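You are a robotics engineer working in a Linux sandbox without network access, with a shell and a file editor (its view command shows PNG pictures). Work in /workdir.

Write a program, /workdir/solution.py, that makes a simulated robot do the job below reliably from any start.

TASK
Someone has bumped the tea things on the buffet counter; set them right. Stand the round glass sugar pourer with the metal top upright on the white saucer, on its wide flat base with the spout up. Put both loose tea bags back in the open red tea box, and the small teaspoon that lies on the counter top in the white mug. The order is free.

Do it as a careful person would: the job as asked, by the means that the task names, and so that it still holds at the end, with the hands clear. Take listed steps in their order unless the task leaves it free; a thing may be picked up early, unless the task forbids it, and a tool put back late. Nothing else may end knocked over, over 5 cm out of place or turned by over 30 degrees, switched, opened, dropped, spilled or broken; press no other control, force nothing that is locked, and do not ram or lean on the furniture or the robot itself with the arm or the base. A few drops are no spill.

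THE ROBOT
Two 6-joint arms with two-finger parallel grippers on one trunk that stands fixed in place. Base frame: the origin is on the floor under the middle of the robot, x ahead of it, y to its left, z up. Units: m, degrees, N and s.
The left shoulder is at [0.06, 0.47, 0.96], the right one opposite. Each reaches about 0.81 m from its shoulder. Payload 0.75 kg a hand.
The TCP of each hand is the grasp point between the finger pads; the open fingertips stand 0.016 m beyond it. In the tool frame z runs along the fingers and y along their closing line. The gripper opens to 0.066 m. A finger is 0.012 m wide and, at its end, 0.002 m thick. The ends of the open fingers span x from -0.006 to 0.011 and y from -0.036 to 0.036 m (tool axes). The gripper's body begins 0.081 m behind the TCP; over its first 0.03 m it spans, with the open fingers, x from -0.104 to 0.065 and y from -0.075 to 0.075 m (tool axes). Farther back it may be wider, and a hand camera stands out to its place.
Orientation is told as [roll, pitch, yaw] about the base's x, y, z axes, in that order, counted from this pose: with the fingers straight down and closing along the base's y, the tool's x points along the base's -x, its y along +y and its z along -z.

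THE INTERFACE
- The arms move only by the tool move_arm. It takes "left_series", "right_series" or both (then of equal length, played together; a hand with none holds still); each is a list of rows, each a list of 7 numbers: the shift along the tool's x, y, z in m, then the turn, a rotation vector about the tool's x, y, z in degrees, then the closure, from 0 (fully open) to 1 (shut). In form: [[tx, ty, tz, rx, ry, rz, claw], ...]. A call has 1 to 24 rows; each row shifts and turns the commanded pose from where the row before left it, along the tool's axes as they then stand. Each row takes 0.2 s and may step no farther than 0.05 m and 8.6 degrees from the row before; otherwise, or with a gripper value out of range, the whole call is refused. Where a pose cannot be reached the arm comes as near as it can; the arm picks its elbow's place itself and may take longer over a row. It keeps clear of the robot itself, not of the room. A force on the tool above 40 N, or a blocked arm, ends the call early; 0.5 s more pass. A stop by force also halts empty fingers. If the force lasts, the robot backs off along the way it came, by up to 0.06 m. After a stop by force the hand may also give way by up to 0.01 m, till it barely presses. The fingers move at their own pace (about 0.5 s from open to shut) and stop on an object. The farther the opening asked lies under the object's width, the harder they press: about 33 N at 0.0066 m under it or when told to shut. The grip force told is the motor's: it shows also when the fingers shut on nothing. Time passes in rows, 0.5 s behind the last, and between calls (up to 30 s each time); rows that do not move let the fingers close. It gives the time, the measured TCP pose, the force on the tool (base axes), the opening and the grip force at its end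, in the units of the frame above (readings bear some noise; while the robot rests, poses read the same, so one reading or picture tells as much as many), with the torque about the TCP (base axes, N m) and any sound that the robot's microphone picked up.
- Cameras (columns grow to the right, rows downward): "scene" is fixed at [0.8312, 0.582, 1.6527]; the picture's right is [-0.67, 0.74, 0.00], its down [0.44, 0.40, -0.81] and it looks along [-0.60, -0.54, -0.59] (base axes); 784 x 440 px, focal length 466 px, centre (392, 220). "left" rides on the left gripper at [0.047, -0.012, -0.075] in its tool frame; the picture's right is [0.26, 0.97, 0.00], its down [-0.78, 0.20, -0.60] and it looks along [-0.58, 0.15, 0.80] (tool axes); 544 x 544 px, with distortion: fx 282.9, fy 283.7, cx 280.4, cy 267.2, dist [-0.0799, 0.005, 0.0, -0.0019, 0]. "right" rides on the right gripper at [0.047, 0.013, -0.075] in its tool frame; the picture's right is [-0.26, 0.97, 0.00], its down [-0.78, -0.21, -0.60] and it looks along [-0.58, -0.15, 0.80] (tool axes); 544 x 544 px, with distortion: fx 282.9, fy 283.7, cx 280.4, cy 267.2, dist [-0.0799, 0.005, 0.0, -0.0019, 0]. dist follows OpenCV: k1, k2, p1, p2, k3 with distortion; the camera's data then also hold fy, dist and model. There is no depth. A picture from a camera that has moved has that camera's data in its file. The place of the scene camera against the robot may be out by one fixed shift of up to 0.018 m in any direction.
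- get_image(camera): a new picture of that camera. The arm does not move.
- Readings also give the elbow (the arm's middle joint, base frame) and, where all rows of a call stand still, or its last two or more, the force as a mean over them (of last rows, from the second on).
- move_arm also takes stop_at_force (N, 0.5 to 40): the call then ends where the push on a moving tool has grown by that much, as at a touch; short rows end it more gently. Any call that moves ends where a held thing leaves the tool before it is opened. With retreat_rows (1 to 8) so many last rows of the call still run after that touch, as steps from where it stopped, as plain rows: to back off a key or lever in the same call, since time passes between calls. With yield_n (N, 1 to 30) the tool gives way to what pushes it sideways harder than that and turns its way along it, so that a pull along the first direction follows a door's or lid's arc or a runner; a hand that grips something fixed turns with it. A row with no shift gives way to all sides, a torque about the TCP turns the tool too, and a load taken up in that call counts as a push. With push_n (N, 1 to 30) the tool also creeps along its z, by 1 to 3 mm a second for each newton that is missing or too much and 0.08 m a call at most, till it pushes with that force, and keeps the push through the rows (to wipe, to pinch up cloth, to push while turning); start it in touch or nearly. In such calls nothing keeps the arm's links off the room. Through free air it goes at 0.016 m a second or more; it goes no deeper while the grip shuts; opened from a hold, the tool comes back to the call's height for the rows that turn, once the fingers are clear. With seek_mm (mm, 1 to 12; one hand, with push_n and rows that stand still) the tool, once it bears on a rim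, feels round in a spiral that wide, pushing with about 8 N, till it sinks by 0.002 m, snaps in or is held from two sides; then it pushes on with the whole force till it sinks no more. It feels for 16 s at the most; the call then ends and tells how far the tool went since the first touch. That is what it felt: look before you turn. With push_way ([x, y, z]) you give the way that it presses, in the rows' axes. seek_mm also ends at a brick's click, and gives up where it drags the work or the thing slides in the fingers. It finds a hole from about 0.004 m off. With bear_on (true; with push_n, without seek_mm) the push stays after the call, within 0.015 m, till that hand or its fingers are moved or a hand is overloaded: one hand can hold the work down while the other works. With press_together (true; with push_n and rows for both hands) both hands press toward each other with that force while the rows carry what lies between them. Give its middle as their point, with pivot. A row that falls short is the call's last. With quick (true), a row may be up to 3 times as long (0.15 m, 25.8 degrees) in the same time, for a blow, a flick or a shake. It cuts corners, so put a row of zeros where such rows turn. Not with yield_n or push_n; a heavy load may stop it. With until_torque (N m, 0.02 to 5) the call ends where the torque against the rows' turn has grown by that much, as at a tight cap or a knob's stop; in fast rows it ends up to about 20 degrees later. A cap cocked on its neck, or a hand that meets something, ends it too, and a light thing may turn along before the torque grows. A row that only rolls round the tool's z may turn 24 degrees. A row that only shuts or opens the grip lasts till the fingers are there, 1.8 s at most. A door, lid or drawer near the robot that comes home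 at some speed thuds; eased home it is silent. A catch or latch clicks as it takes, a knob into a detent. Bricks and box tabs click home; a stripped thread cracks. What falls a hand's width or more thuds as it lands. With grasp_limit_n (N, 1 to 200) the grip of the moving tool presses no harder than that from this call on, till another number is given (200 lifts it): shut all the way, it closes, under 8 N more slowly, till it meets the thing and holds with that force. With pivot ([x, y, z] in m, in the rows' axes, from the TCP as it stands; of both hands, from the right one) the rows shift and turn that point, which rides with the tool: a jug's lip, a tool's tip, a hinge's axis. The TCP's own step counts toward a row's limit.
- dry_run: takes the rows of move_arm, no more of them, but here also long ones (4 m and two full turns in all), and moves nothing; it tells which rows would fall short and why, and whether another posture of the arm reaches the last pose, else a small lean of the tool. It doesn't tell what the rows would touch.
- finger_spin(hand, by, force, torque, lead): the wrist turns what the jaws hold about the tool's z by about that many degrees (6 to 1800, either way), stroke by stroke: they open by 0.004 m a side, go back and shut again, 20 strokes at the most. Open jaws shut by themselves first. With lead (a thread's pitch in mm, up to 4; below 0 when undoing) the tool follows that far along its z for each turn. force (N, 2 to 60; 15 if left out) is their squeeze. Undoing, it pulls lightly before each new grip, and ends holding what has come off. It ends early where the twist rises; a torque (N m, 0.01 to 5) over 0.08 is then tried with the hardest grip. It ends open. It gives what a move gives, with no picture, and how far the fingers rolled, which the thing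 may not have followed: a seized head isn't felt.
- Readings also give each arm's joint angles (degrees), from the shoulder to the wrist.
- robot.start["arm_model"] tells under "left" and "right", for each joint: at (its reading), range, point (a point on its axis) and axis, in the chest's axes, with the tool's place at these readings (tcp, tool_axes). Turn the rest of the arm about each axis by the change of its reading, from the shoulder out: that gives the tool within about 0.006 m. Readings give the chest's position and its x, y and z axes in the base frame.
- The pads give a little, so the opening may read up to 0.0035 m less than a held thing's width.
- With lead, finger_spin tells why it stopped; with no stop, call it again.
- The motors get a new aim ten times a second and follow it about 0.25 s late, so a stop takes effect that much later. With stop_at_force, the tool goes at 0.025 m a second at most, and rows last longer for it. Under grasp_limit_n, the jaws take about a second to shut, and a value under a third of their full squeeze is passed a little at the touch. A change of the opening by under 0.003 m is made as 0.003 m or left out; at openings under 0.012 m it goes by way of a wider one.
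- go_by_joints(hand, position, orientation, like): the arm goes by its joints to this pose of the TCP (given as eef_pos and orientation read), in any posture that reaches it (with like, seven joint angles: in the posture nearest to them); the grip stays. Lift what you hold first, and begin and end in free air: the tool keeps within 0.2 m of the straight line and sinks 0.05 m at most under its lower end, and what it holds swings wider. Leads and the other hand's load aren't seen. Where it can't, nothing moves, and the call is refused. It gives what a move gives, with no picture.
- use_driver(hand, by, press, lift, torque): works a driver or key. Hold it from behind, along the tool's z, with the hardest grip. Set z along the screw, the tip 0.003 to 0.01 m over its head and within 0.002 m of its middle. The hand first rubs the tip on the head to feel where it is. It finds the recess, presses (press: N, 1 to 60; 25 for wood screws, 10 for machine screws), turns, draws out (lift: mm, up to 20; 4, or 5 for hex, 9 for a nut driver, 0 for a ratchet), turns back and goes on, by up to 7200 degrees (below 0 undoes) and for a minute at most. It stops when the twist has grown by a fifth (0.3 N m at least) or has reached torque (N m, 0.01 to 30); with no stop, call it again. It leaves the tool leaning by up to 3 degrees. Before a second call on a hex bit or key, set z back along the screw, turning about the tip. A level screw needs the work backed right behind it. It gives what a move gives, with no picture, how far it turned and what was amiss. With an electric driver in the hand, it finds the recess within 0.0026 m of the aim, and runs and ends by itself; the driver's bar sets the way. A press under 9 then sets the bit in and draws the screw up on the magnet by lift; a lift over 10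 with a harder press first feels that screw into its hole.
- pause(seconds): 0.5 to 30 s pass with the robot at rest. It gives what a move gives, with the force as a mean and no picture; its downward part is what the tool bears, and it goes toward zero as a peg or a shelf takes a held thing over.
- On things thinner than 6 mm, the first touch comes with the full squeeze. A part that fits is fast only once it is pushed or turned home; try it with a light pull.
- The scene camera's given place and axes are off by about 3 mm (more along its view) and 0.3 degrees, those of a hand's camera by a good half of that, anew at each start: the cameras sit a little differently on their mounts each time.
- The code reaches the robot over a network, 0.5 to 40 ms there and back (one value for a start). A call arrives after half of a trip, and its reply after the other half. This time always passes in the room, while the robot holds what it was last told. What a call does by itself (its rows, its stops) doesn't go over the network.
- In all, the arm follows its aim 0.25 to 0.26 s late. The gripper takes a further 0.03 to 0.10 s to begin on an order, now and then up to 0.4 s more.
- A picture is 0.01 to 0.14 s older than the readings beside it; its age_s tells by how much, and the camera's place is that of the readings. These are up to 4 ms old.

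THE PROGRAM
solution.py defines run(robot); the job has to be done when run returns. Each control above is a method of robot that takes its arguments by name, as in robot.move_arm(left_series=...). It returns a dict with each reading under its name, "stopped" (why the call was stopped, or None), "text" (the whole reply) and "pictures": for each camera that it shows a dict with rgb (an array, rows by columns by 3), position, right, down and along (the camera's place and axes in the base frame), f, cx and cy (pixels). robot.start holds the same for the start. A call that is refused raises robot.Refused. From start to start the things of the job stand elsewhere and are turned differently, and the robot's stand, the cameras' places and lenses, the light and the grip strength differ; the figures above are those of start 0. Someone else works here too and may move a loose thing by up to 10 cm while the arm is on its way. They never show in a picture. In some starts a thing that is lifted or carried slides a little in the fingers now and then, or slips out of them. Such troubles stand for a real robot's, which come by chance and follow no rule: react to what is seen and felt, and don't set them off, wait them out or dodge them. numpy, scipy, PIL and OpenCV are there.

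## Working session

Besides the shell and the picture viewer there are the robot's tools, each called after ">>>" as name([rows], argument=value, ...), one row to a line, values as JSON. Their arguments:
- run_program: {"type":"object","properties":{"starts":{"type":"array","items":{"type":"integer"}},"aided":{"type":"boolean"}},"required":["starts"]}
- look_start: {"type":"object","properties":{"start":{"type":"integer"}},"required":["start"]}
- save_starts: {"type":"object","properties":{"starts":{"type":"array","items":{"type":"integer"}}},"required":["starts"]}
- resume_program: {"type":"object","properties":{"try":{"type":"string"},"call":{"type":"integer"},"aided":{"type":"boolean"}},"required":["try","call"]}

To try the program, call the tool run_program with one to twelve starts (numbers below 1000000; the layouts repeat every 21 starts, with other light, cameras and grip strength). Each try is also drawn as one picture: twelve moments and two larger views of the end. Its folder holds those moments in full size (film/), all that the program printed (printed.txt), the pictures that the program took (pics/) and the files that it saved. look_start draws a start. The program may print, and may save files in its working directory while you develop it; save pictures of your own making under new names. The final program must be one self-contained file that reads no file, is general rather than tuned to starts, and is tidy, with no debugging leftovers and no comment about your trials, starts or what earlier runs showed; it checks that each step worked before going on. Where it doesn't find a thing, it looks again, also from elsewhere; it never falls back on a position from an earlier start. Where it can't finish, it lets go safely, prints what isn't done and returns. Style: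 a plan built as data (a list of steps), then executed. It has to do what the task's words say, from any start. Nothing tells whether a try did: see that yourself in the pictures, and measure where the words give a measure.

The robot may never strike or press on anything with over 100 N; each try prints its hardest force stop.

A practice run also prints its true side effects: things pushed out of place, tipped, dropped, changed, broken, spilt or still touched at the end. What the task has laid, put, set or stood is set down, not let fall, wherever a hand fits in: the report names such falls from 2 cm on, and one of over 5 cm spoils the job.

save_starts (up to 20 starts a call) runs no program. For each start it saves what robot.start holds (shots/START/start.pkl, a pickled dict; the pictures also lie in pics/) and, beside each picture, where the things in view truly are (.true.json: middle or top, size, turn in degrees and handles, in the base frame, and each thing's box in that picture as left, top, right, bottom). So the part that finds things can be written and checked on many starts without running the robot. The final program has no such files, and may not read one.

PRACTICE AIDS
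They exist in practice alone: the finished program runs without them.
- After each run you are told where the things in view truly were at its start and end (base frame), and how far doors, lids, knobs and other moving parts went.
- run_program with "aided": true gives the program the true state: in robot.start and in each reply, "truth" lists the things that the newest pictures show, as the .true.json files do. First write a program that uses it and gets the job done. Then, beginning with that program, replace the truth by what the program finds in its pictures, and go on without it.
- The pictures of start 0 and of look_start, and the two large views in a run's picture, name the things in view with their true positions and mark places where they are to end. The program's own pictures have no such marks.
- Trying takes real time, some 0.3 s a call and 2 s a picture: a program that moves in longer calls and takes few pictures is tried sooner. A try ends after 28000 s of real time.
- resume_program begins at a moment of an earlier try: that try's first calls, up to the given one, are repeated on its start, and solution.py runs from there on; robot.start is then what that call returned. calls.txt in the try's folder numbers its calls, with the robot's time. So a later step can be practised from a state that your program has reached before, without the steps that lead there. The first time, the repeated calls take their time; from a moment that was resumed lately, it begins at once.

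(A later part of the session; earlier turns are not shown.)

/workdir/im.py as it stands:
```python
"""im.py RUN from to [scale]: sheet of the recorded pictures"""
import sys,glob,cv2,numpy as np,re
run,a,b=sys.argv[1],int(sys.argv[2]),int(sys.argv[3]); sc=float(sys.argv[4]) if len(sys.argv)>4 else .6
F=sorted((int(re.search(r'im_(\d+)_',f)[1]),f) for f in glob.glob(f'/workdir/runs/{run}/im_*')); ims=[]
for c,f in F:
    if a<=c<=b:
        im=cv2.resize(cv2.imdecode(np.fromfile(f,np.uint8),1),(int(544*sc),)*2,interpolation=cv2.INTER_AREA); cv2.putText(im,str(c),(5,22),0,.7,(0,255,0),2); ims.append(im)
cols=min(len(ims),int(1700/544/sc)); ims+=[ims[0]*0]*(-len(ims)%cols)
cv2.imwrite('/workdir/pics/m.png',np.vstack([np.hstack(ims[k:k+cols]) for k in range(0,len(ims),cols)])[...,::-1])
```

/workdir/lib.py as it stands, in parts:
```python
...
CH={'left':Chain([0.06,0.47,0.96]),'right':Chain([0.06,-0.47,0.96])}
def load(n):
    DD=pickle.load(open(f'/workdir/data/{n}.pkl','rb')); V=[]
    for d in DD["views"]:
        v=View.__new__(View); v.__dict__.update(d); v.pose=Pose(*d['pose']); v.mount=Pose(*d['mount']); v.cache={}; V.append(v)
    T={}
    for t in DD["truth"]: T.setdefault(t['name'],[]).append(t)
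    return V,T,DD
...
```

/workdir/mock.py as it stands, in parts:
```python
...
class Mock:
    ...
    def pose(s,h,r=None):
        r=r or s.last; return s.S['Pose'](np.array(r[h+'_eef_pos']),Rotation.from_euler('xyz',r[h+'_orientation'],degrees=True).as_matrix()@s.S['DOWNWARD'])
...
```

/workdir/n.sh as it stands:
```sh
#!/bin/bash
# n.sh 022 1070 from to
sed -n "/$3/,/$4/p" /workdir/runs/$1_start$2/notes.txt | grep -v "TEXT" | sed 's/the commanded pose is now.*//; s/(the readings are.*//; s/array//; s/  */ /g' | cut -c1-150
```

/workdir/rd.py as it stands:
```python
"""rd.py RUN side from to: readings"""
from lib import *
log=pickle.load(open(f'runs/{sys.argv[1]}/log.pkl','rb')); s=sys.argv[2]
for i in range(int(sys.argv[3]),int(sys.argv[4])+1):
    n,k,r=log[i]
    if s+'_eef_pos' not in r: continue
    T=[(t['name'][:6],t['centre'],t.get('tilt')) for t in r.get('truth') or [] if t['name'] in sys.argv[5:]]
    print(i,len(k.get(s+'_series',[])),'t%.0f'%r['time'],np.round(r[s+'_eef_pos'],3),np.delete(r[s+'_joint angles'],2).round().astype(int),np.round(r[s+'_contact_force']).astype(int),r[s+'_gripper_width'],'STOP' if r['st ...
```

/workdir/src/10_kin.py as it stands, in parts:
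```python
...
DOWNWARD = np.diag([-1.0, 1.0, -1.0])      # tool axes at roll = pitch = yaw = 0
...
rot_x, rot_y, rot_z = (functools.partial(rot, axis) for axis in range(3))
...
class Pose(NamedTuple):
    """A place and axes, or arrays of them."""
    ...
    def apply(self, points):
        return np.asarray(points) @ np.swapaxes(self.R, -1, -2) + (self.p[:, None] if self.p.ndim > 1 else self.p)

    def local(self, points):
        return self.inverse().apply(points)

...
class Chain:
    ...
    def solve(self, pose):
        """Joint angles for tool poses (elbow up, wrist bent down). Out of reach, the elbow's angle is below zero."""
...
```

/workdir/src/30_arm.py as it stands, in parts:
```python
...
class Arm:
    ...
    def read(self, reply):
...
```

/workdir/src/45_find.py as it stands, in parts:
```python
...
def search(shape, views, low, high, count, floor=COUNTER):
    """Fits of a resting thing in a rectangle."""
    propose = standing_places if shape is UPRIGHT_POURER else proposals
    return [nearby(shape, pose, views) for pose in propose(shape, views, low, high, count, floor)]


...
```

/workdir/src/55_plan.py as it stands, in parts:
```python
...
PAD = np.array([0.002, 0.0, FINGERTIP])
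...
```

>>> run_program(starts=[2101,2102,2104,2106,2107,2110,2111,2112,2113,2115,2118,2119], aided=true)

```text
start 2101: the program ran to its end; ended at 559 s after 225 calls; force stops 0; side effects: none; picture: runs/023_start2101/film.png
truly, at the start (base frame, m): sugar pourer middle [0.468, -0.023, 0.931], turned 178.0 degrees; saucer middle [0.32, 0.047, 0.91], turned -83.0 degrees; tea bag middle [0.316, 0.196, 0.905], turned -81.0 degrees; tea box middle [0.452, 0.129, 0.939], turned 95.0 degrees; tea bag middle [0.262, 0.29, 0.905], turned 85.0 degrees; teaspoon middle [0.349, -0.069, 0.907], turned 4.0 degrees; mug middle [0.317, -0.186, 0.947], turned 85.0 degrees; walnut half middle [0.337, 0.535, 0.975], turned -79.0 degrees; prune middle [0.339, 0.428, 0.957], turned -144.0 degrees; walnut half middle [0.328, 0.538, 0.962], turned -161.0 degrees; walnut half middle [0.364, 0.534, 0.962], turned -168.0 degrees; walnut half middle [0.397, 0.537, 0.975], turned 97.0 degrees; walnut half middle [0.385, 0.566, 0.981], turned 38.0 degrees; walnut half middle [0.373, 0.552, 0.968], turned 77.0 degrees; prune middle [0.364, 0.448, 0.95], turned -172.0 degrees; prune middle [0.326, 0.404, 0.948], turned -105.0 degrees
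truly, at the end (base frame, m): sugar pourer middle [0.317, 0.055, 0.975], turned 56.0 degrees; saucer middle [0.32, 0.047, 0.91], turned -83.0 degrees; tea box middle [0.452, 0.129, 0.939], turned 95.0 degrees; tea bag middle [0.459, 0.139, 0.945]; teaspoon middle [0.297, -0.19, 0.971], turned -37.0 degrees; mug middle [0.317, -0.186, 0.947], turned 85.0 degrees; walnut half middle [0.337, 0.535, 0.975], turned -79.0 degrees; prune middle [0.339, 0.428, 0.957], turned -144.0 degrees; walnut half middle [0.328, 0.538, 0.962], turned -161.0 degrees; walnut half middle [0.364, 0.534, 0.962], turned -168.0 degrees; walnut half middle [0.397, 0.537, 0.975], turned 97.0 degrees; walnut half middle [0.385, 0.566, 0.981], turned 38.0 degrees; walnut half middle [0.373, 0.552, 0.968], turned 77.0 degrees; prune middle [0.364, 0.448, 0.95], turned -172.0 degrees; prune middle [0.326, 0.404, 0.948], turned -105.0 degrees; walnut half middle [0.346, 0.562, 0.96], turned -42.0 degrees

start 2102: the program ran to its end; ended at 1078 s after 416 calls; force stops 0; side effects: none; picture: runs/023_start2102/film.png
truly, at the start (base frame, m): sugar pourer middle [0.577, -0.141, 0.931], turned -180.0 degrees; saucer middle [0.423, -0.068, 0.91], turned 114.0 degrees; tea bag middle [0.497, 0.074, 0.905], turned -88.0 degrees; tea box middle [0.63, 0.093, 0.939], turned -78.0 degrees; tea bag middle [0.348, 0.25, 0.905], turned 78.0 degrees; teaspoon middle [0.459, -0.19, 0.907], turned 6.0 degrees; mug middle [0.487, -0.281, 0.947], turned 150.0 degrees; walnut half middle [0.402, 0.481, 0.974], turned -168.0 degrees; walnut half middle [0.411, 0.518, 0.977], turned -148.0 degrees; walnut half middle [0.407, 0.463, 0.965], turned -98.0 degrees; walnut half middle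 [0.397, 0.558, 0.978], turned 29.0 degrees; walnut half middle [0.403, 0.509, 0.965], turned -5.0 degrees; walnut half middle [0.421, 0.543, 0.979], turned 29.0 degrees; walnut half middle [0.438, 0.533, 0.986], turned -53.0 degrees; walnut half middle [0.428, 0.414, 0.975], turned -77.0 degrees; walnut half middle [0.434, 0.459, 0.969], turned 134.0 degrees
truly, at the end (base frame, m): sugar pourer middle [0.452, -0.107, 0.974], turned -129.0 degrees; saucer middle [0.452, -0.104, 0.91], turned 115.0 degrees; tea bag middle [0.716, 0.08, 0.905]; tea box middle [0.63, 0.093, 0.939], turned -78.0 degrees; teaspoon middle [0.514, -0.265, 0.974], turned -102.0 degrees; mug middle [0.487, -0.281, 0.947], turned 150.0 degrees; walnut half middle [0.402, 0.481, 0.974], turned -168.0 degrees; walnut half middle [0.411, 0.518, 0.977], turned -148.0 degrees; walnut half middle [0.407, 0.463, 0.965], turned -98.0 degrees; walnut half middle [0.397, 0.558, 0.978], turned 29.0 degrees; walnut half middle [0.403, 0.509, 0.965], turned -5.0 degrees; walnut half middle [0.421, 0.543, 0.979], turned 29.0 degrees; walnut half middle [0.438, 0.533, 0.986], turned -53.0 degrees; walnut half middle [0.428, 0.414, 0.975], turned -77.0 degrees; walnut half middle [0.434, 0.459, 0.969], turned 134.0 degrees; walnut half middle [0.404, 0.549, 0.965], turned 153.0 degrees
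Not done: put the first tea bag in the tea box (the first tea bag is not to be seen).

start 2104: the program did not end by itself; ended at 69 s after 34 calls; force stops 0; side effects: none; picture: runs/023_start2104/film.png
truly, at the start (base frame, m): sugar pourer middle [0.534, -0.085, 0.931], turned 169.0 degrees; saucer middle [0.392, 0.02, 0.91], turned 177.0 degrees; tea bag middle [0.419, 0.14, 0.905], turned 179.0 degrees; tea box middle [0.552, 0.128, 0.939], turned -5.0 degrees; tea bag middle [0.382, 0.233, 0.905], turned -103.0 degrees; teaspoon middle [0.433, -0.106, 0.907], turned 180.0 degrees; mug middle [0.363, -0.201, 0.947], turned 31.0 degrees; walnut half middle [0.5, 0.488, 0.975], turned -89.0 degrees; walnut half middle [0.491, 0.492, 0.962], turned -170.0 degrees; walnut half middle [0.488, 0.56, 0.974], turned -179.0 degrees; walnut half middle [0.489, 0.541, 0.965], turned -109.0 degrees; prune middle [0.483, 0.382, 0.957], turned -154.0 degrees; walnut half middle [0.494, 0.501, 0.949], turned 116.0 degrees; prune middle [0.466, 0.36, 0.948], turned -115.0 degrees; walnut half middle [0.494, 0.535, 0.951], turned 88.0 degrees; walnut half middle [0.515, 0.532, 0.969], turned 123.0 degrees
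truly, at the end (base frame, m): sugar pourer middle [0.534, -0.085, 0.931], turned 169.0 degrees; saucer middle [0.392, 0.02, 0.91], turned 177.0 degrees; tea bag middle [0.419, 0.14, 0.905], turned 179.0 degrees; tea box middle [0.552, 0.128, 0.939], turned -5.0 degrees; tea bag middle [0.382, 0.233, 0.905], turned -103.0 degrees; teaspoon middle [0.433, -0.106, 0.907], turned 180.0 degrees; mug middle [0.363, -0.201, 0.947], turned 31.0 degrees; walnut half middle [0.5, 0.488, 0.975], turned -89.0 degrees; walnut half middle [0.491, 0.492, 0.962], turned -170.0 degrees; walnut half middle [0.488, 0.56, 0.974], turned -179.0 degrees; walnut half middle [0.489, 0.541, 0.965], turned -109.0 degrees; prune middle [0.483, 0.382, 0.957], turned -154.0 degrees; prune middle [0.466, 0.36, 0.948], turned -115.0 degrees; walnut half middle [0.494, 0.535, 0.951], turned 88.0 degrees; walnut half middle [0.515, 0.532, 0.969], turned 123.0 degrees; walnut half middle [0.513, 0.513, 0.96], turned -52.0 degrees

start 2106: the program did not end by itself; ended at 69 s after 34 calls; force stops 0; side effects: none; picture: runs/023_start2106/film.png
truly, at the start (base frame, m): sugar pourer middle [0.561, -0.204, 0.931], turned 172.0 degrees; saucer middle [0.406, -0.133, 0.91], turned 85.0 degrees; tea bag middle [0.398, 0.006, 0.905], turned 60.0 degrees; tea box middle [0.534, 0.008, 0.939], turned 4.0 degrees; tea bag middle [0.345, 0.198, 0.905], turned 46.0 degrees; teaspoon middle [0.468, -0.271, 0.907], turned 13.0 degrees; mug middle [0.408, -0.383, 0.947], turned -10.0 degrees; walnut half middle [0.398, 0.501, 0.978], turned 27.0 degrees; walnut half middle [0.411, 0.46, 0.977], turned -150.0 degrees; walnut half middle [0.4, 0.424, 0.974], turned -170.0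 degrees; walnut half middle [0.422, 0.485, 0.979], turned 27.0 degrees; walnut half middle [0.401, 0.451, 0.965], turned -7.0 degrees; walnut half middle [0.438, 0.474, 0.986], turned -56.0 degrees; walnut half middle [0.405, 0.492, 0.965], turned 151.0 degrees; walnut half middle [0.404, 0.405, 0.965], turned -100.0 degrees; walnut half middle [0.407, 0.447, 0.949], turned 62.0 degrees
truly, at the end (base frame, m): sugar pourer middle [0.561, -0.204, 0.931], turned 172.0 degrees; saucer middle [0.406, -0.133, 0.91], turned 85.0 degrees; tea bag middle [0.398, 0.006, 0.905], turned 60.0 degrees; tea box middle [0.534, 0.008, 0.939], turned 4.0 degrees; tea bag middle [0.345, 0.198, 0.905], turned 46.0 degrees; teaspoon middle [0.468, -0.271, 0.907], turned 13.0 degrees; mug middle [0.408, -0.383, 0.947], turned -10.0 degrees; walnut half middle [0.398, 0.501, 0.978], turned 27.0 degrees; walnut half middle [0.411, 0.46, 0.977], turned -150.0 degrees; walnut half middle [0.4, 0.424, 0.974], turned -170.0 degrees; walnut half middle [0.422, 0.485, 0.979], turned 27.0 degrees; walnut half middle [0.401, 0.451, 0.965], turned -7.0 degrees; walnut half middle [0.438, 0.474, 0.986], turned -56.0 degrees; walnut half middle [0.405, 0.492, 0.965], turned 151.0 degrees; walnut half middle [0.404, 0.405, 0.965], turned -100.0 degrees; walnut half middle [0.407, 0.447, 0.949], turned 62.0 degrees

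start 2107: the program did not end by itself; ended at 69 s after 34 calls; force stops 0; side effects: none; picture: runs/023_start2107/film.png
truly, at the start (base frame, m): sugar pourer middle [0.516, -0.011, 0.931], turned -180.0 degrees; saucer middle [0.383, 0.076, 0.91], turned -178.0 degrees; tea bag middle [0.358, 0.201, 0.905], turned 8.0 degrees; tea box middle [0.582, 0.217, 0.939], turned -176.0 degrees; tea bag middle [0.296, 0.327, 0.905], turned 162.0 degrees; teaspoon middle [0.399, -0.061, 0.907], turned 6.0 degrees; mug middle [0.455, -0.173, 0.947], turned -76.0 degrees; walnut half middle [0.367, 0.543, 0.975], turned -77.0 degrees; prune middle [0.371, 0.435, 0.957], turned -142.0 degrees; walnut half middle [0.357, 0.545, 0.962], turned -159.0 degrees; prune middle [0.36, 0.411, 0.948], turned -103.0 degrees; prune middle [0.396, 0.456, 0.95], turned -171.0 degrees; walnut half middle [0.394, 0.543, 0.962], turned -166.0 degrees; prune middle [0.372, 0.443, 0.941], turned -152.0 degrees; walnut half middle [0.401, 0.56, 0.968], turned 79.0 degrees; walnut half middle [0.358, 0.554, 0.949], turned 127.0 degrees
truly, at the end (base frame, m): sugar pourer middle [0.516, -0.011, 0.931], turned -180.0 degrees; saucer middle [0.383, 0.076, 0.91], turned -178.0 degrees; tea bag middle [0.358, 0.201, 0.905], turned 8.0 degrees; tea box middle [0.582, 0.217, 0.939], turned -176.0 degrees; tea bag middle [0.296, 0.327, 0.905], turned 162.0 degrees; teaspoon middle [0.399, -0.061, 0.907], turned 6.0 degrees; mug middle [0.455, -0.173, 0.947], turned -76.0 degrees; walnut half middle [0.367, 0.543, 0.975], turned -77.0 degrees; prune middle [0.371, 0.435, 0.957], turned -142.0 degrees; prune middle [0.36, 0.411, 0.948], turned -103.0 degrees; prune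 middle [0.396, 0.456, 0.95], turned -171.0 degrees; walnut half middle [0.394, 0.543, 0.962], turned -166.0 degrees; prune middle [0.372, 0.443, 0.941], turned -152.0 degrees; walnut half middle [0.401, 0.56, 0.968], turned 79.0 degrees; walnut half middle [0.345, 0.592, 0.965], turned -97.0 degrees; walnut half middle [0.374, 0.57, 0.96], turned -40.0 degrees

start 2110: the program ran to its end; ended at 412 s after 178 calls; force stops 0; side effects: none; picture: runs/023_start2110/film.png
truly, at the start (base frame, m): sugar pourer middle [0.477, 0.008, 0.931], turned 177.0 degrees; saucer middle [0.329, 0.076, 0.91], turned 10.0 degrees; tea bag middle [0.306, 0.209, 0.905], turned -106.0 degrees; tea box middle [0.464, 0.221, 0.939], turned 3.0 degrees; tea bag middle [0.274, 0.39, 0.905], turned -70.0 degrees; teaspoon middle [0.357, -0.035, 0.907], turned 3.0 degrees; mug middle [0.385, -0.163, 0.947], turned -34.0 degrees; prune middle [0.358, 0.461, 0.957], turned -146.0 degrees; walnut half middle [0.359, 0.569, 0.975], turned -80.0 degrees; prune middle [0.345, 0.438, 0.948], turned -106.0 degrees; prune middle [0.384, 0.481, 0.95], turned -174.0 degrees; prune middle [0.359, 0.469, 0.941], turned -155.0 degrees; walnut half middle [0.35, 0.572, 0.962], turned -162.0 degrees; prune middle [0.398, 0.461, 0.948], turned 178.0 degrees; prune middle [0.42, 0.47, 0.956], turned -178.0 degrees; walnut half middle [0.386, 0.567, 0.962], turned -169.0 degrees
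truly, at the end (base frame, m): sugar pourer middle [0.331, 0.084, 0.974], turned -135.0 degrees; saucer middle [0.329, 0.076, 0.91], turned 11.0 degrees; tea bag middle [0.474, 0.211, 0.926]; tea box middle [0.464, 0.221, 0.939], turned 3.0 degrees; tea bag middle [0.485, 0.212, 0.942]; mug middle [0.385, -0.163, 0.947], turned -34.0 degrees; prune middle [0.358, 0.461, 0.957], turned -146.0 degrees; walnut half middle [0.359, 0.569, 0.975], turned -80.0 degrees; prune middle [0.345, 0.438, 0.948], turned -106.0 degrees; prune middle [0.384, 0.481, 0.95], turned -174.0 degrees; prune middle [0.359, 0.469, 0.941], turned -155.0 degrees; walnut half middle [0.35, 0.572, 0.962], turned -162.0 degrees; prune middle [0.398, 0.461, 0.948], turned 178.0 degrees; prune middle [0.42, 0.47, 0.956], turned -178.0 degrees; prune middle [0.389, 0.442, 0.941], turned -179.0 degrees; walnut half middle [0.386, 0.567, 0.962], turned -169.0 degrees

start 2111: the simulator could not run this start; take another

start 2112: the simulator could not run this start; take another

start 2113: the program ran to its end; ended at 384 s after 161 calls; force stops 0; side effects: none; picture: runs/023_start2113/film.png
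truly, at the start (base frame, m): sugar pourer middle [0.516, -0.129, 0.931], turned 167.0 degrees; saucer middle [0.411, -0.022, 0.91], turned -97.0 degrees; tea bag middle [0.363, 0.141, 0.905], turned 142.0 degrees; tea box middle [0.539, 0.083, 0.939], turned -7.0 degrees; tea bag middle [0.381, 0.248, 0.905], turned 16.0 degrees; teaspoon middle [0.354, -0.153, 0.907], turned -17.0 degrees; mug middle [0.392, -0.253, 0.947], turned -21.0 degrees; walnut half middle [0.487, 0.516, 0.974], turned 179.0 degrees; walnut half middle [0.496, 0.444, 0.975], turned -90.0 degrees; walnut half middle [0.487, 0.497, 0.965], turned -111.0 degrees; walnut half middle [0.488, 0.448, 0.962], turned -172.0 degrees; walnut half middle [0.493, 0.543, 0.965], turned -18.0 degrees; walnut half middle [0.504, 0.549, 0.977], turned -161.0 degrees; walnut half middle [0.492, 0.492, 0.951], turned 86.0 degrees; walnut half middle [0.491, 0.457, 0.949], turned 114.0 degrees; walnut half middle [0.513, 0.488, 0.969], turned 121.0 degrees
truly, at the end (base frame, m): sugar pourer middle [0.408, -0.03, 0.974], turned -123.0 degrees; saucer middle [0.411, -0.022, 0.91], turned -97.0 degrees; tea box middle [0.539, 0.083, 0.939], turned -7.0 degrees; teaspoon middle [0.39, -0.227, 0.973], turned -127.0 degrees; mug middle [0.392, -0.253, 0.947], turned -21.0 degrees; walnut half middle [0.487, 0.516, 0.974], turned 179.0 degrees; walnut half middle [0.496, 0.444, 0.975], turned -90.0 degrees; walnut half middle [0.487, 0.497, 0.965], turned -111.0 degrees; walnut half middle [0.488, 0.448, 0.962], turned -172.0 degrees; walnut half middle [0.493, 0.543, 0.965], turned -18.0 degrees; walnut half middle [0.492, 0.492, 0.951], turned 86.0 degrees; walnut half middle [0.504, 0.549, 0.977],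 turned -161.0 degrees; walnut half middle [0.513, 0.488, 0.969], turned 121.0 degrees; walnut half middle [0.51, 0.469, 0.96], turned -53.0 degrees; walnut half middle [0.499, 0.592, 0.978], turned 16.0 degrees; walnut half middle [0.509, 0.517, 0.954], turned 34.0 degrees

start 2115: the program ran to its end; ended at 535 s after 215 calls; force stops 0; side effects: none; picture: runs/023_start2115/film.png
truly, at the start (base frame, m): sugar pourer middle [0.559, -0.055, 0.93], turned -10.0 degrees; saucer middle [0.396, 0.034, 0.91], turned -77.0 degrees; tea bag middle [0.379, 0.157, 0.905], turned 66.0 degrees; tea box middle [0.544, 0.166, 0.939], turned 9.0 degrees; tea bag middle [0.321, 0.267, 0.905], turned -64.0 degrees; teaspoon middle [0.368, -0.072, 0.907], turned -1.0 degrees; mug middle [0.383, -0.175, 0.947], turned -100.0 degrees; walnut half middle [0.417, 0.53, 0.975], turned -85.0 degrees; walnut half middle [0.408, 0.533, 0.962], turned -166.0 degrees; prune middle [0.408, 0.423, 0.957], turned -150.0 degrees; prune middle [0.393, 0.4, 0.948], turned -111.0 degrees; walnut half middle [0.402, 0.582, 0.965], turned -105.0 degrees; prune middle [0.409, 0.431, 0.941], turned -160.0 degrees; walnut half middle [0.401, 0.601, 0.974], turned -175.0 degrees; walnut half middle [0.41, 0.543, 0.949], turned 120.0 degrees; walnut half middle [0.444, 0.526, 0.962], turned -174.0 degrees
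truly, at the end (base frame, m): sugar pourer middle [0.393, 0.042, 0.974], turned 52.0 degrees; saucer middle [0.396, 0.034, 0.91], turned -77.0 degrees; tea box middle [0.544, 0.166, 0.939], turned 9.0 degrees; teaspoon middle [0.396, -0.141, 0.969], turned -118.0 degrees; mug middle [0.383, -0.175, 0.947], turned -100.0 degrees; walnut half middle [0.417, 0.53, 0.975], turned -85.0 degrees; walnut half middle [0.408, 0.533, 0.962], turned -166.0 degrees; prune middle [0.408, 0.423, 0.957], turned -150.0 degrees; prune middle [0.393, 0.4, 0.948], turned -111.0 degrees; walnut half middle [0.402, 0.582, 0.965], turned -105.0 degrees; walnut half middle [0.401, 0.601, 0.974], turned -175.0 degrees; prune middle [0.409, 0.431, 0.941], turned -160.0 degrees; walnut half middle [0.41, 0.543, 0.949], turned 120.0 degrees; walnut half middle [0.444, 0.526, 0.962], turned -174.0 degrees; prune middle [0.435, 0.441, 0.95], turned -178.0 degrees; walnut half middle [0.428, 0.556, 0.96], turned -48.0 degrees

start 2118: the simulator could not run this start; take another

start 2119: the program ran to its end; ended at 468 s after 192 calls; force stops 0; side effects: none; picture: runs/023_start2119/film.png
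truly, at the start (base frame, m): sugar pourer middle [0.499, 0.055, 0.931], turned 173.0 degrees; saucer middle [0.358, 0.146, 0.91], turned -1.0 degrees; tea bag middle [0.368, 0.274, 0.905], turned 70.0 degrees; tea box middle [0.591, 0.271, 0.939], turned 113.0 degrees; tea bag middle [0.324, 0.362, 0.905], turned 44.0 degrees; teaspoon middle [0.392, 0.0, 0.907], turned 177.0 degrees; mug middle [0.376, -0.106, 0.947], turned 141.0 degrees; prune middle [0.395, 0.493, 0.948], turned -110.0 degrees; prune middle [0.41, 0.516, 0.957], turned -149.0 degrees; prune middle [0.4, 0.473, 0.932], turned -51.0 degrees; prune middle [0.411, 0.524, 0.941], turned -159.0 degrees; prune spoon middle [0.45, 0.431, 0.962], turned -82.0 degrees; prune middle [0.403, 0.503, 0.929], turned -107.0 degrees; prune middle [0.437, 0.534, 0.95], turned -178.0 degrees; prune middle [0.439, 0.495, 0.941], turned 177.0 degrees; prune middle [0.449, 0.512, 0.948], turned 175.0 degrees
truly, at the end (base frame, m): sugar pourer middle [0.362, 0.156, 0.976], turned -139.0 degrees; saucer middle [0.358, 0.146, 0.91], turned -1.0 degrees; tea bag middle [0.603, 0.289, 0.93]; tea box middle [0.591, 0.271, 0.939], turned 113.0 degrees; teaspoon middle [0.388, -0.137, 0.967], turned 115.0 degrees; mug middle [0.377, -0.107, 0.947], turned 140.0 degrees; prune middle [0.395, 0.493, 0.948], turned -110.0 degrees; prune middle [0.41, 0.516, 0.957], turned -149.0 degrees; prune middle [0.4, 0.473, 0.932], turned -51.0 degrees; prune middle [0.411, 0.524, 0.941], turned -159.0 degrees; prune spoon middle [0.45, 0.431, 0.962], turned -82.0 degrees; prune middle [0.403, 0.503, 0.929], turned -107.0 degrees; prune middle [0.437, 0.534, 0.95], turned -178.0 degrees; prune middle [0.439, 0.495, 0.941],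 turned 177.0 degrees; prune middle [0.449, 0.512, 0.948], turned 175.0 degrees; prune middle [0.43, 0.448, 0.929], turned 10.0 degrees
```

```bash
cd /workdir; for s in 2104 2106 2107; do ls -la --time-style=full-iso runs/023_start$s | grep -v im_ | tail -n +4; cat runs/023_start$s/printed.txt; tail -n 3 runs/023_start$s/calls.txt | cut -c1-200; tail -n 4 runs/023_start$s/notes.txt | cut -c1-150; done; tail -qn1 runs/023*/notes.txt; ls -d --full-time -l runs/023*; free -m; ps aux --sort=-rss | head -5 | cut -c1-200
```

```text
-rw-r--r--  1 agent agent     655 1970-01-01 00:00:00.000000000 +0000 calls.txt
drwxr-xr-x  2 agent agent    4096 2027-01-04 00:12:21.286670003 +0000 film
-rw-r--r--  1 agent agent 1338621 1970-01-01 00:00:00.000000000 +0000 film.png
-rw-r--r--  1 agent agent     264 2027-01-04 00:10:30.422664703 +0000 notes.txt
drwxr-xr-x  2 agent agent    4096 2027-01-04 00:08:49.824119981 +0000 pics
-rw-r--r--  1 agent agent       0 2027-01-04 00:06:31.656618456 +0000 printed.txt
-rw-r--r--  1 agent agent  100572 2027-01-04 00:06:31.385155302 +0000 solution.py
32 63.9 s move_arm
33 63.9 s get_image
34 69.0 s move_arm
  find saucer 1.96 (array([0.397, 0.023, 0.9  ]), 0) 
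  find mug 1.57 (array([ 0.354, -0.207,  0.9  ]), 0) 
  find tea box 1.61 (array([0.556, 0.132, 0.9  ]), -4) 
  find sugar pourer 1.66 (array([ 0.54 , -0.083,  0.931]), 83) 
-rw-r--r--  1 agent agent     655 1970-01-01 00:00:00.000000000 +0000 calls.txt
drwxr-xr-x  2 agent agent    4096 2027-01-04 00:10:16.822664053 +0000 film
-rw-r--r--  1 agent agent 1388747 1970-01-01 00:00:00.000000000 +0000 film.png
-rw-r--r--  1 agent agent     669 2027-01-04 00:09:31.082661866 +0000 notes.txt
drwxr-xr-x  2 agent agent    4096 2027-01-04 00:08:19.801665825 +0000 pics
-rw-r--r--  1 agent agent       0 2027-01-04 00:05:57.454651654 +0000 printed.txt
-rw-r--r--  1 agent agent  100572 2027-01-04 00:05:57.172873581 +0000 solution.py
32 64.2 s move_arm
33 64.2 s get_image
34 69.2 s move_arm
  find mug 1.76 (array([ 0.393, -0.384,  0.9  ]), 0) 
  find tea box 2.52 (array([0.54 , 0.003, 0.9  ]), 3) [0.002  0.1989]
  find sugar pourer 2.48 (array([ 0.566, -0.212,  0.931]), 93) [0.0011 0.2594]
  find first tea bag 2.65 (array([0.351, 0.195, 0.9  ]), 135) [0.0009 0.584 ]
-rw-r--r--  1 agent agent     655 1970-01-01 00:00:00.000000000 +0000 calls.txt
drwxr-xr-x  2 agent agent    4096 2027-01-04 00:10:40.506665185 +0000 film
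-rw-r--r--  1 agent agent 1408687 1970-01-01 00:00:00.000000000 +0000 film.png
-rw-r--r--  1 agent agent    1279 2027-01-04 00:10:27.742664575 +0000 notes.txt
drwxr-xr-x  2 agent agent    4096 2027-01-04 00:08:13.655390716 +0000 pics
-rw-r--r--  1 agent agent       0 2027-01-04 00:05:56.176280866 +0000 printed.txt
-rw-r--r--  1 agent agent  100572 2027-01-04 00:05:55.878983633 +0000 solution.py
32 63.8 s move_arm
33 63.8 s get_image
34 68.7 s move_arm
  find saucer 2.71 (array([0.386, 0.076, 0.9  ]), 0) [0.0002 0.    ]
  find mug 2.89 (array([ 0.454, -0.155,  0.9  ]), -76) [0.0002 0.    ]
  find tea box 2.41 (array([0.585, 0.215, 0.9  ]), 3) [0.0001 0.0483]
  find sugar pourer 2.21 (array([ 0.52 , -0.013,  0.931]), 94) [0.0001 0.0749]
rss 623 cpu 232
rss 622 cpu 361
  find sugar pourer 1.66 (array([ 0.54 , -0.083,  0.931]), 83) 
  find first tea bag 2.65 (array([0.351, 0.195, 0.9  ]), 135) [0.0009 0.584 ]
  find sugar pourer 2.21 (array([ 0.52 , -0.013,  0.931]), 94) [0.0001 0.0749]
rss 613 cpu 205
  find sugar pourer 1.51 (array([ 0.581, -0.124,  0.931]), 96) 
  find sugar pourer 1.62 (array([ 0.522, -0.055,  0.931]), 90) 
rss 586 cpu 221
rss 611 cpu 254
  find sugar pourer 2.23 (array([0.552, 0.036, 0.931]), 94) [0.0003 0.0422]
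rss 613 cpu 242
drwxr-xr-x 4 agent agent 4096 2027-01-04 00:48:37.178774024 +0000 runs/023_start2101
drwxr-xr-x 4 agent agent 4096 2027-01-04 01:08:04.806829844 +0000 runs/023_start2102
drwxr-xr-x 4 agent agent 4096 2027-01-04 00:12:39.802670888 +0000 runs/023_start2104
drwxr-xr-x 4 agent agent 4096 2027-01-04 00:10:17.318664077 +0000 runs/023_start2106
drwxr-xr-x 4 agent agent 4096 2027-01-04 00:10:40.838665201 +0000 runs/023_start2107
drwxr-xr-x 4 agent agent 4096 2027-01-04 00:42:00.954755082 +0000 runs/023_start2110
drwxr-xr-x 4 agent agent 4096 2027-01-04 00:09:20.978661383 +0000 runs/023_start2111
drwxr-xr-x 4 agent agent 4096 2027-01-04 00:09:23.786661518 +0000 runs/023_start2112
drwxr-xr-x 4 agent agent 4096 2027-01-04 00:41:48.502754487 +0000 runs/023_start2113
drwxr-xr-x 4 agent agent 4096 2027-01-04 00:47:21.266770395 +0000 runs/023_start2115
drwxr-xr-x 4 agent agent 4096 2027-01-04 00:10:42.174665265 +0000 runs/023_start2118
drwxr-xr-x 4 agent agent 4096 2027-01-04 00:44:24.386761939 +0000 runs/023_start2119
               total        used        free      shared  buff/cache   available
Mem:            3984         344        3385          13         478        3640
Swap:              0           0           0
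USER       PID %CPU %MEM    VSZ   RSS TTY      STAT START   TIME COMMAND
root         1  0.3  0.3  65484 13288 ?        S<Ll Jan03   0:59 /process_api --firecracker-init --addr 0.0.0.0:2024 --max-ws-buffer-size 32768 --block-local-connections --log-vsock-port 5002 --contro
agent    18052  0.0  0.1   7112  4212 ?        R    01:09   0:00 ps aux --sort=-rss
agent    18054  0.0  0.0   7696  3348 ?        S    01:09   0:00 cut -c1-200
```

```bash
cd /workdir && dmesg 2>&1 | grep -i "killed process" | tail -7 | cut -c1-160; ./n.sh 023 2102 "^put the first" "rss" | grep -v "find \(mug\|teasp\|saucer\|sugar\|tea box\).*\[0.00\|gripgap\|plan.* [0-9]\{3\}\.[0-9] \|\[0\. " | head -110 | cut -c1-130
```

```text
put the first tea bag in the tea box 35
 plan left BagToBox 15.8 [ -0.016 -35.775 3.975 0.057 180. ] 0
 plan left BagToBoxByItsEnds 92.2 [ 0.002 4.363 -2.435 0.066 0. ] 0
 plan right BagToBoxByItsEnds 63.3 [ -0.002 -44.995 -3.999 0.066 180. ] 0
 MOVED saucer [ 29. -36. 0.] call 36
 find first tea bag 2.6 (([0.498, 0.08 , 0.9 ]), 3) [0.0006 0.5392]
 confirm first tea bag 0.5476 [0.0009 0.0129]
 down [-0.4 -0.7 0.7] [ 1.8 -1.7 6.1] 73
 shut 0.0 22.8 [-0.9 -1.2 0.6]
 plan left BagToBox 16.1 [ -0.016 -39.738 3.984 0.059 180. ] 0
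 plan left BagToBoxByItsEnds 93.3 [ 0.002 3.796 -3.861 0.066 0. ] 0
 plan right BagToBoxByItsEnds 64.9 [ -0.002 -44.984 -3.983 0.066 180. ] 0
 find first tea bag 1.71 (([0.496, 0.107, 0.9 ]), 7) [0.0277 4.4238]
 plan left BagToBox 67.6 [ -0.016 -44.977 3.975 0.05 0. ] 0
FAULT no hand gets at the first tea bag
 find saucer 2.09 (([ 0.455, -0.1 , 0.9 ]), 0) [0.0465 0. ]
 find first tea bag 1.85 (([0.496, 0.107, 0.9 ]), 6) [0.0004 0.8173]
 find second tea bag 2.37 (([0.348, 0.252, 0.9 ]), 168) [0.0002 0.0976]
put the first tea bag in the tea box 85
 plan left BagToBox 27.7 [ -0.016 -44.93 3.934 0.05 0. ] 0
 plan left BagToBoxByItsEnds 66.5 [ 0.002 -3.121 -3.52 0.066 0. ] 0
 plan left BagToBox 27.7 [ -0.016 -44.93 3.934 0.05 0. ] 3
 plan left BagToBoxByItsEnds 66.5 [ 0.002 -3.121 -3.52 0.066 0. ] 3
 find first tea bag 2.16 (([0.496, 0.107, 0.9 ]), 7) [0.0001 1.0891]
 confirm first tea bag 0.3624 [0.0015 1.677 ]
 down [-0.2 -1. 1.5] [-0.3 -2.6 5.7] 82
 shut 0.002 16.1 [ 0.9 -0.1 -0.5]
 lifted true-expected [-4. -3. -3.] tilt None op 0.002
 release 10.0 [-0.018 -0.012 0.042 88.275 84.959 29.55 ] el 56
 above true-expected [ 4. -5. -1.] tilt None op 0.002
 confirm tea box 0.3232 [0.0004 3.0756]
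 set [ 1.4 2. -1.3] 0.002 [ 2. -2.7 6.8]
 set true-expected [ 7. -3. 6.] tilt None op 0.002
 check view [-0.12 0.42 0.9 ] 0.28 1.0
 check view [-0.12 0.37 0.92] 0.28 1.0
 after off target [ 86. -13. -34.] tilt None call 112
FAULT the first tea bag is not seen at the tea box
 find first tea bag 0 
 find second tea bag 2.52 (([0.348, 0.252, 0.9 ]), 168) [0.0001 0.06 ]
put the second tea bag in the tea box 149
 plan left BagToBox 8.2 [ 0.015 23.409 0.512 0.066 0. ] 0
 find second tea bag 2.82 (([0.348, 0.253, 0.9 ]), 168) [0.0011 0.0567]
 confirm second tea bag 0.5319 [0.0001 0.0701]
 down [-0.2 -0.1 -0. ] [0.3 0.2 7.9] 130
 shut 0.002 16.7 [-0. 2.4 -0.1]
 lifted true-expected [ 1. -2. 9.] tilt None op 0.002
 release 6.8 [ -0.028 -0.007 0.026 -109.397 -81.162 -6.715] el 55
 above true-expected [-13. -8. 1.] tilt None op 0.002
 confirm tea box 0.353 [0.0066 0.5667]
 release 5.5 [ -0.028 -0.007 0.026 -108.472 -80.958 -7.127] el 55
 above true-expected [-11. -8. -0.] tilt None op 0.002
 set [-1.5 1.3 -1.4] 0.002 [ 2.4 -2.9 5.8]
 set true-expected [-12. -8. 0.] tilt None op 0.002
 check view [-0.66 0.26 0.71] 0.23 0.9643
 check view [-0.28 0.24 0.93] 0.25 1.0
 after off target [ -7. -1. -29.] tilt None call 184
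put the teaspoon in the mug 185
 plan right SpoonToMug 6.5 [ -0.045 -41.395 1.471 0.016 0. ] 0
 confirm teaspoon 0.1694 [0.0013 0.7289]
 down [-0.8 0.1 -0.9] [1.6 3.9 5.6] 119
 shut 0.0078 32.9 [-0.1 -0.9 -0.7]
 escape [ 0. -0.01 0.002] 1.755 1.7943
 lifted true-expected [-6. -3. 7.] tilt 0 op 0.0078
 release 1.6 [ 0.001 -0.016 0.004 -131.292 -11.26 4.552] el 98
 above true-expected [-5. -3. 6.] tilt 85 op 0.0074
 confirm mug out of sight
 set [ 0.9 -0.5 -0.4] 0.0074 [1.1 0.6 6.4]
 set true-expected [-5. -2. 9.] tilt 85 op 0.0074
 check view [-0.03 -0.06 1. ] 0.21 1.0
 spoon in mug 0.3591
 after off target [ 8. 21. 74.] tilt 77 call 214
stand the sugar pourer on the saucer 215
 plan right PourerToSaucer 11.2 [ 0.045 -17.55 -23.695 0.006 44.264 0. ] 0
 plan left PourerToSaucer 36.1 [ 0.056 50.314 -31.306 0.003 63.067 180. ] 0
 confirm sugar pourer 0.4292 [0.0002 2.4417]
 down [1.9 0.6 1.7] [-16.9 -11. -2. ] 56
 shut 0.0534 6.8 [2.2 0.4 0.6]
 swing 2.7662 [ 0.0246 -0.0186 -0.0074 -41.0169 -47.4231] elbow [56, 56, 51, 51, 59, 69]
 lifted true-expected [ -5. -10. -1.] tilt 7 op 0.053
 release 0.5 [ 66.476 -38.023] el 85
 viewpoint 13.0273 [-0.0365 -0.0656 0.002 -2.0612 2.6241 -0.5796]
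 above true-expected [ -3. -10. -1.] tilt 9 op 0.053
 confirm saucer 0.4207 [0.0023 0. ]
 set [0.6 2.7 4.4] 0.0534 [ 7.5 4.6 10.6]
 set true-expected [ -3. -11. -1.] tilt 10 op 0.0534
 check view [-0.34 -0.44 0.83] 0.23 0.9545
 stands [-1.0835 -7.5252 0. ] 0
 after off target [ -3. -11. 66.] tilt 4 call 247
put the first tea bag in the tea box 248
FAULT the first tea bag is not to be seen
 find first tea bag 0 
 find second tea bag 0 
 stands [-1.7386 -6.5582 0. ] 1
put the first tea bag in the tea box 283
FAULT the first tea bag is not to be seen
 find first tea bag 0 
 find second tea bag 0 
 stands [-1.9732 -6.829 0. ] 1
put the first tea bag in the tea box 317
FAULT the first tea bag is not to be seen
 find first tea bag 0 
 find second tea bag 0 
 stands [-1.0128 -6.7424 0. ] 7
stand the sugar pourer on the saucer 351
 plan right PourerToSaucer 1.1 [ 0.052 -18.645 -0.104 0.01 43.109 0. ] 0
 confirm sugar pourer 0.2507 [0.001 0. ]
 down [ 1.1 -0.6 0.8] [11.3 11.8 2. ] 65
 shut 0.0534 5.5 [ 1.5 -1.1 0.9]
 swing 0.2517 [ 0.0091 -0. 0.0032 -20.0076 -0.2036] elbow [65, 63, 62, 61, 60, 59]
 lifted true-expected [-2. -5. 0.] tilt 1 op 0.053
```

```bash
cd /workdir && python im.py 023_start2102 36 48 .55 && cp pics/m.png pics/m1.png && python im.py 023_start2102 85 113 .55; python rd.py 023_start2102 left 100 110 "tea bag"
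```

```text
100 24 t266 [0.541 0.05  1.07 ] [ 48  30  59 -32  50 -79] [-8  7 -2] 0.0016  ('tea ba', [0.564, 0.054, 1.046], None) ('tea ba', [0.348, 0.25, 0.905], 0)
101 11 t269 [0.556 0.043 1.07 ] [  47   32   55  -30   48 -108] [-16  15  -5] 0.0016  ('tea ba', [0.585, 0.039, 1.051], None) ('tea ba', [0.348, 0.25, 0.905], 0)
103 12 t273 [0.627 0.09  1.069] [  37   39   44  -13   49 -125] [-21  16  -9] 0.002  ('tea ba', [0.652, 0.081, 1.046], None) ('tea ba', [0.348, 0.25, 0.905], 0)
105 13 t276 [0.628 0.092 1.003] [  36   38   57  -17   36 -119] [ 2 -3  7] 0.002  ('tea ba', [0.657, 0.084, 0.987], None) ('tea ba', [0.348, 0.25, 0.905], 0)
107 4 t279 [0.628 0.092 1.003] [  36   38   57  -17   36 -119] [ 3 -3  2] 0.0495  ('tea ba', [0.716, 0.08, 0.905], None) ('tea ba', [0.348, 0.25, 0.905], 0)
108 8 t282 [0.629 0.091 1.073] [  36   39   43  -13   49 -125] [-22  16  -8] 0.0495  ('tea ba', [0.716, 0.08, 0.905], None) ('tea ba', [0.348, 0.25, 0.905], 0)
109 10 t285 [0.634 0.185 1.116] [  33   28   55  -28   49 -127] [ 22 -16   8] 0.0655  ('tea ba', [0.716, 0.08, 0.905], None) ('tea ba', [0.348, 0.25, 0.905], 0)
```

View /workdir/pics/m1.png

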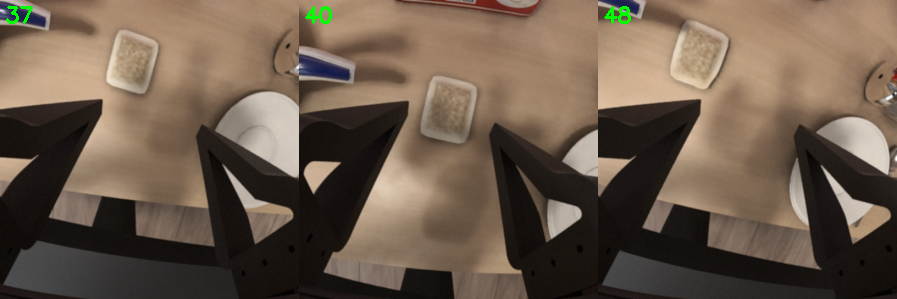

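View /workdir/pics/m.png

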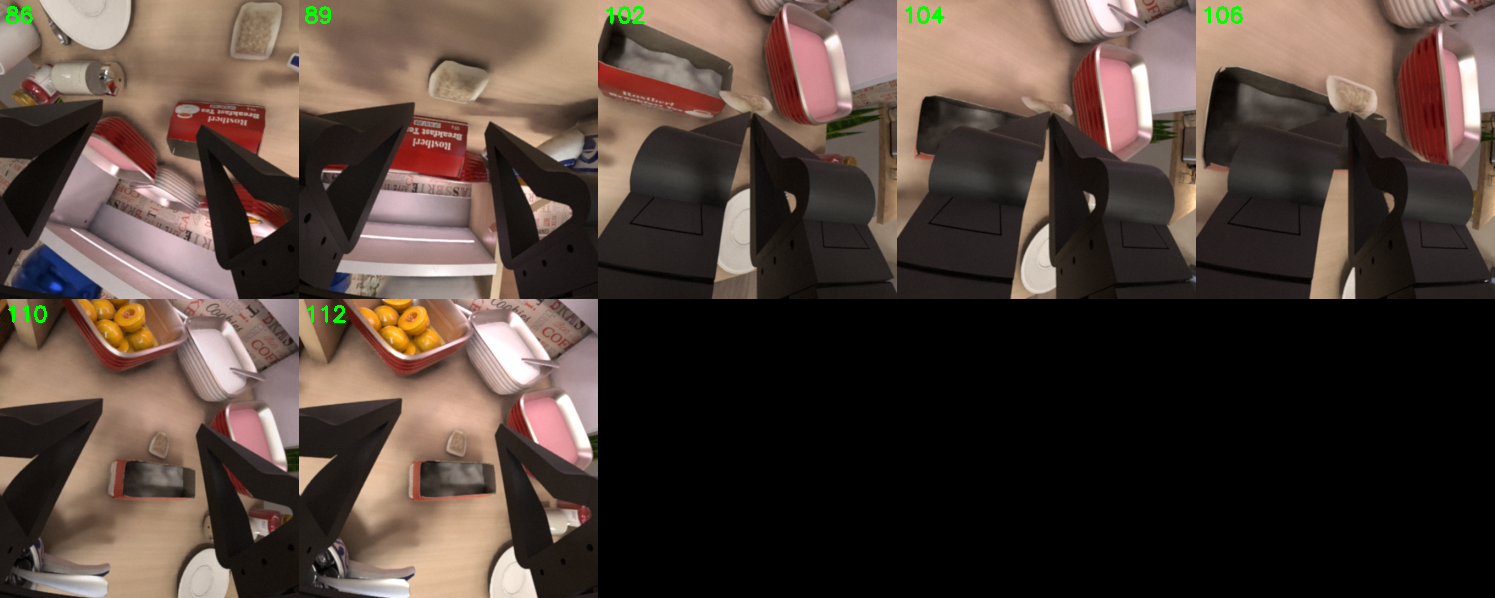

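```bash
cd /workdir && cat >> lib.py <<'E'
import re
def frame(run):
    """log, joint offsets, and a map from truth to the calibrated frame"""
    log=pickle.load(open(f'/workdir/runs/{run}/log.pkl','rb')); N=open(f'/workdir/runs/{run}/notes.txt').read().split('\nput the')[0]
    off={s:np.array(re.search(r'^%s \[(.*?)\]'%s,N,re.M)[1].split(),float) for s in CH}
    T={}
    for n,k,r in log[:35]:
        for t in r.get('truth') or []:
            if t['name'] in('saucer','tea box','sugar pourer','tea bag'): T[tuple(t['centre'][:2])]=t['name']
    A,B=[],[]
    for name in('saucer','tea box','first tea bag','second tea bag'):
        p=np.array(eval(re.findall(r'find %s \S+ \(array\((\[.*?\])'%name,N)[-1]))[:2]; q=min(T,key=lambda c:np.linalg.norm(p-c)); A.append(q); B.append(p)
    A,B=np.array(A),np.array(B); a,b=A-A.mean(0),B-B.mean(0); R=rot_z(np.degrees(np.arctan2((a[:,0]*b[:,1]-a[:,1]*b[:,0]).sum(),(a*b).sum())))
    F=Pose(np.r_[B.mean(0),0]-R@np.r_[A.mean(0),0],R)
    def tool(r,s):
        P=Pose(np.array(r[s+'_eef_pos']),Rotation.from_euler('xyz',r[s+'_orientation'],degrees=True).as_matrix()@DOWNWARD)
        return CH[s].pose(CH[s].solve(P)+off[s])
    return log,tool,F
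E
cat > w3.py <<'E'
from lib import *
import os
for d in sorted(glob.glob('runs/02[0-9]_*')):
    run=d[5:]
    if run[:3] not in sys.argv[1:] or not os.path.exists(d+'/log.pkl'): continue
    try: log,tool,F=frame(run)
    except Exception as e: continue
    for s in CH:
        ep=[]; before=None
        for i,(n,k,r) in enumerate(log):
            if s+'_series' not in k: continue
            t=tool(r,s); w=r[s+'_gripper_width']
            B=[F.apply(np.array(u['centre'])) for u in r.get('truth') or [] if u['name']=='tea bag']; B=[b for b in B if np.linalg.norm(b-t.p)<.06]
            if .0008<w<.004 and B: ep.append((i,t,B[0]))
            elif w>.02 or w<.0008:
                if ep and before:
                    f=lambda e:'%3d %3d %3d'%tuple((e[1].local(e[2])-PAD)*1000)
                    g=lambda e:'%3d'%np.degrees(np.arctan2(-e[1].R[2,0],-e[1].R[2,2]))
                    print(run[9:].rjust(4),s[0],'%3d'%ep[0][0],'down',g(before),'|',f(before),'| shut',f(ep[0]),'| lift',f(next((e for e in ep if e[1].p[2]>.94),ep[-1])),'| above',g(ep[-2]) if len(ep)>1 else '',':',f(ep[-2]) if len(ep)>1 else '','| set',f(ep[-1]))
                ep=[]; before=(i,t,B[0]) if B else None
E
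python w3.py 020 021 022 023 | sort -k5,5n
```

```text
1059 l  63 down -37 |  14   0  11 | shut  16  -2   8 | lift  14  -4   8 | above  47 :  14   1  10 | set  13   0  10
2115 l  62 down -36 |  11  -1   7 | shut  15   1   3 | lift  14   1   5 | above  39 :  16  -2   4 | set  15  -1   5
1055 l 120 down -35 |  12   0   9 | shut  13  -3   7 | lift  13  -3   7 | above  43 :  14  -3   6 | set  15  -3   4
2110 l  68 down -35 |  13   0   9 | shut  17   0   6 | lift  16   3   6 | above  34 :  17   1   6 | set  17   0   6
2119 l  67 down -35 |  12   0  10 | shut  15  -2   4 | lift  16  -2   5 | above  38 :  16   1   7 | set  16   1   7
1070 l  68 down -33 |  12  -1   8 | shut  15  -2   7 | lift  14  -2   9 | above  41 :  16   0   6 | set  16  -2   8
2115 l  42 down -32 |  13  -1   7 | shut  17  -1   4 | lift  15   1   5 | above  41 :  15  -1   5 | set  16  -1   5
2101 l  42 down -31 |  13  -1   8 | shut  16  -2   6 | lift  14  -1   7 | above  40 :  15   0   6 | set  14   1   8
2101 l  65 down -31 |  10  -1   6 | shut  14  -3   0 | lift  12  -3   0 | above  36 :  14  -2   0 | set  26   5  35
1067 l 216 down -30 |   3  -1   0 | shut  10  -1  -7 | lift  10  -1  -7 | above -30 :  10  -1  -6 | set  10  -1  -6
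1067 l 150 down -26 |   2  -1   1 | shut   8  -2 -10 | lift   7  -1 -10 | above -26 :   8   0  -8 | set   9   0  -9
1067 l 326 down -26 |  13  -3   7 | shut  14  -2   4 | lift  14  -3   5 | above  58 :  15   8   4 | set  16   4   5
1067 l 371 down -26 |  15  -1   6 | shut  15  -1   3 | lift  14  -1   5 | above  57 :  16   0   5 | set  14  -2   3
2110 l  42 down -26 |  12   0   4 | shut  17   2   0 | lift  17   1   0 | above  34 :  18  -1   1 | set  17  -1   1
1058 r  46 down -25 |  15   1   6 | shut  18   2   1 | lift  16   2   2 | above  52 :  21   2   0 | set  21   2  -1
1059 l  42 down -25 |  14   0   5 | shut  20  -1   0 | lift  18   0   2 | above  58 :  19   4   0 | set  19   4   0
1064 l  68 down -24 |  14   0   6 | shut  18   1   0 | lift  17   2   1 | above  38 :  20   1   0 | set  19   1   0
2102 l 158 down -23 |  15   0   4 | shut  18   3   0 | lift  18   1   0 | above  57 :  18   0   1 | set  18   0   0
1067 l  96 down -14 |   2  -2   0 | shut   4  -1  -4 | lift   4  -1  -4 | above -14 :   3   0  -5 | set   3  -1  -4
1067 l  42 down  -6 |   1   0  -2 | shut   3  -1 -13 | lift   2  -1 -12 | above  -6 :   2  -1 -13 | set   2  -1 -12
2119 l  43 down  30 | -11   0   8 | shut -14   0   5 | lift -14   0   5 | above -38 : -14   1   6 | set -14   0   7
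1058 l  72 down  37 |   0   0   1 | shut  -8  -1  -4 | lift  -8   0  -4 | above -12 :  -9   0  -5 | set  -9   0  -5
1055 l 144 down  40 | -12   0  11 | shut -14   0  11 | lift -13  -1  12 | above -43 : -13   0  13 | set -13  -1  13
1064 l  43 down  40 |  -8   0   9 | shut -11   0   5 | lift -10   0   6 | above -18 :  -9   0   6 | set -10   0   6
1070 l  43 down  42 | -12   0  11 | shut -13  -8  11 | lift -10  -6  13 | above  -9 : -15  -8  10 | set -17 -11   7
2113 l  42 down  43 | -12   0  11 | shut -13  -3   9 | lift -11  -3  10 | above -11 : -10  -3   9 | set -10  -3   9
1055 l  44 down  44 |   0   1   3 | shut  -7   0  -2 | lift  -7   0  -2 | above  44 :  -6  -1  -1 | set  -7  -1  -1
2102 l  96 down  44 |  -9   0  14 | shut  -9   1  11 | lift  -1   0  16 | above -42 :  -1   0  19 | set   5   1  17
2113 l  63 down  44 | -10   0  12 | shut -13  -1   8 | lift -12  -1   9 | above -11 : -12  -1  10 | set -12  -1  10
```

```bash
cd /workdir && cat > w4.py <<'E'
import glob,re,sys
rows=[]
for d in sorted(glob.glob('runs/0[2-9][0-9]_*')):
    if d[5:8]<sys.argv[2]: continue
    P=[];best=None;fresh=True
    for l in open(d+'/notes.txt'):
        w=l.replace('[',' ').replace(']',' ').split()
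        if not w: continue
        if w[0]=='plan':
            if fresh: P=[]; fresh=False
            if w[-1]=='0': P.append((float(w[3]),w[2],w[4:-1]))
        elif w[0]!='gripgap': fresh=True
        if w[0]=='down': dz=w[3]
        if w[0]=='shut' and P and sys.argv[1] in min(P)[1]: rows.append((float(w[1]),d[14:],min(P)[1][8:10],min(P)[0],' '.join('%g'%round(float(x),3 if abs(float(x))<.1 else 0) for x in min(P)[2]),'dz',dz,w[5]))
for r in sorted(rows): print(*r)
E
python w4.py Bag 021 | column -c 200; python w4.py Spoon 021 | column -c 200
```

```text
bash: column: command not found
Exception ignored on flushing sys.stdout:
BrokenPipeError: [Errno 32] Broken pipe
bash: column: command not found
Exception ignored on flushing sys.stdout:
BrokenPipeError: [Errno 32] Broken pipe
```

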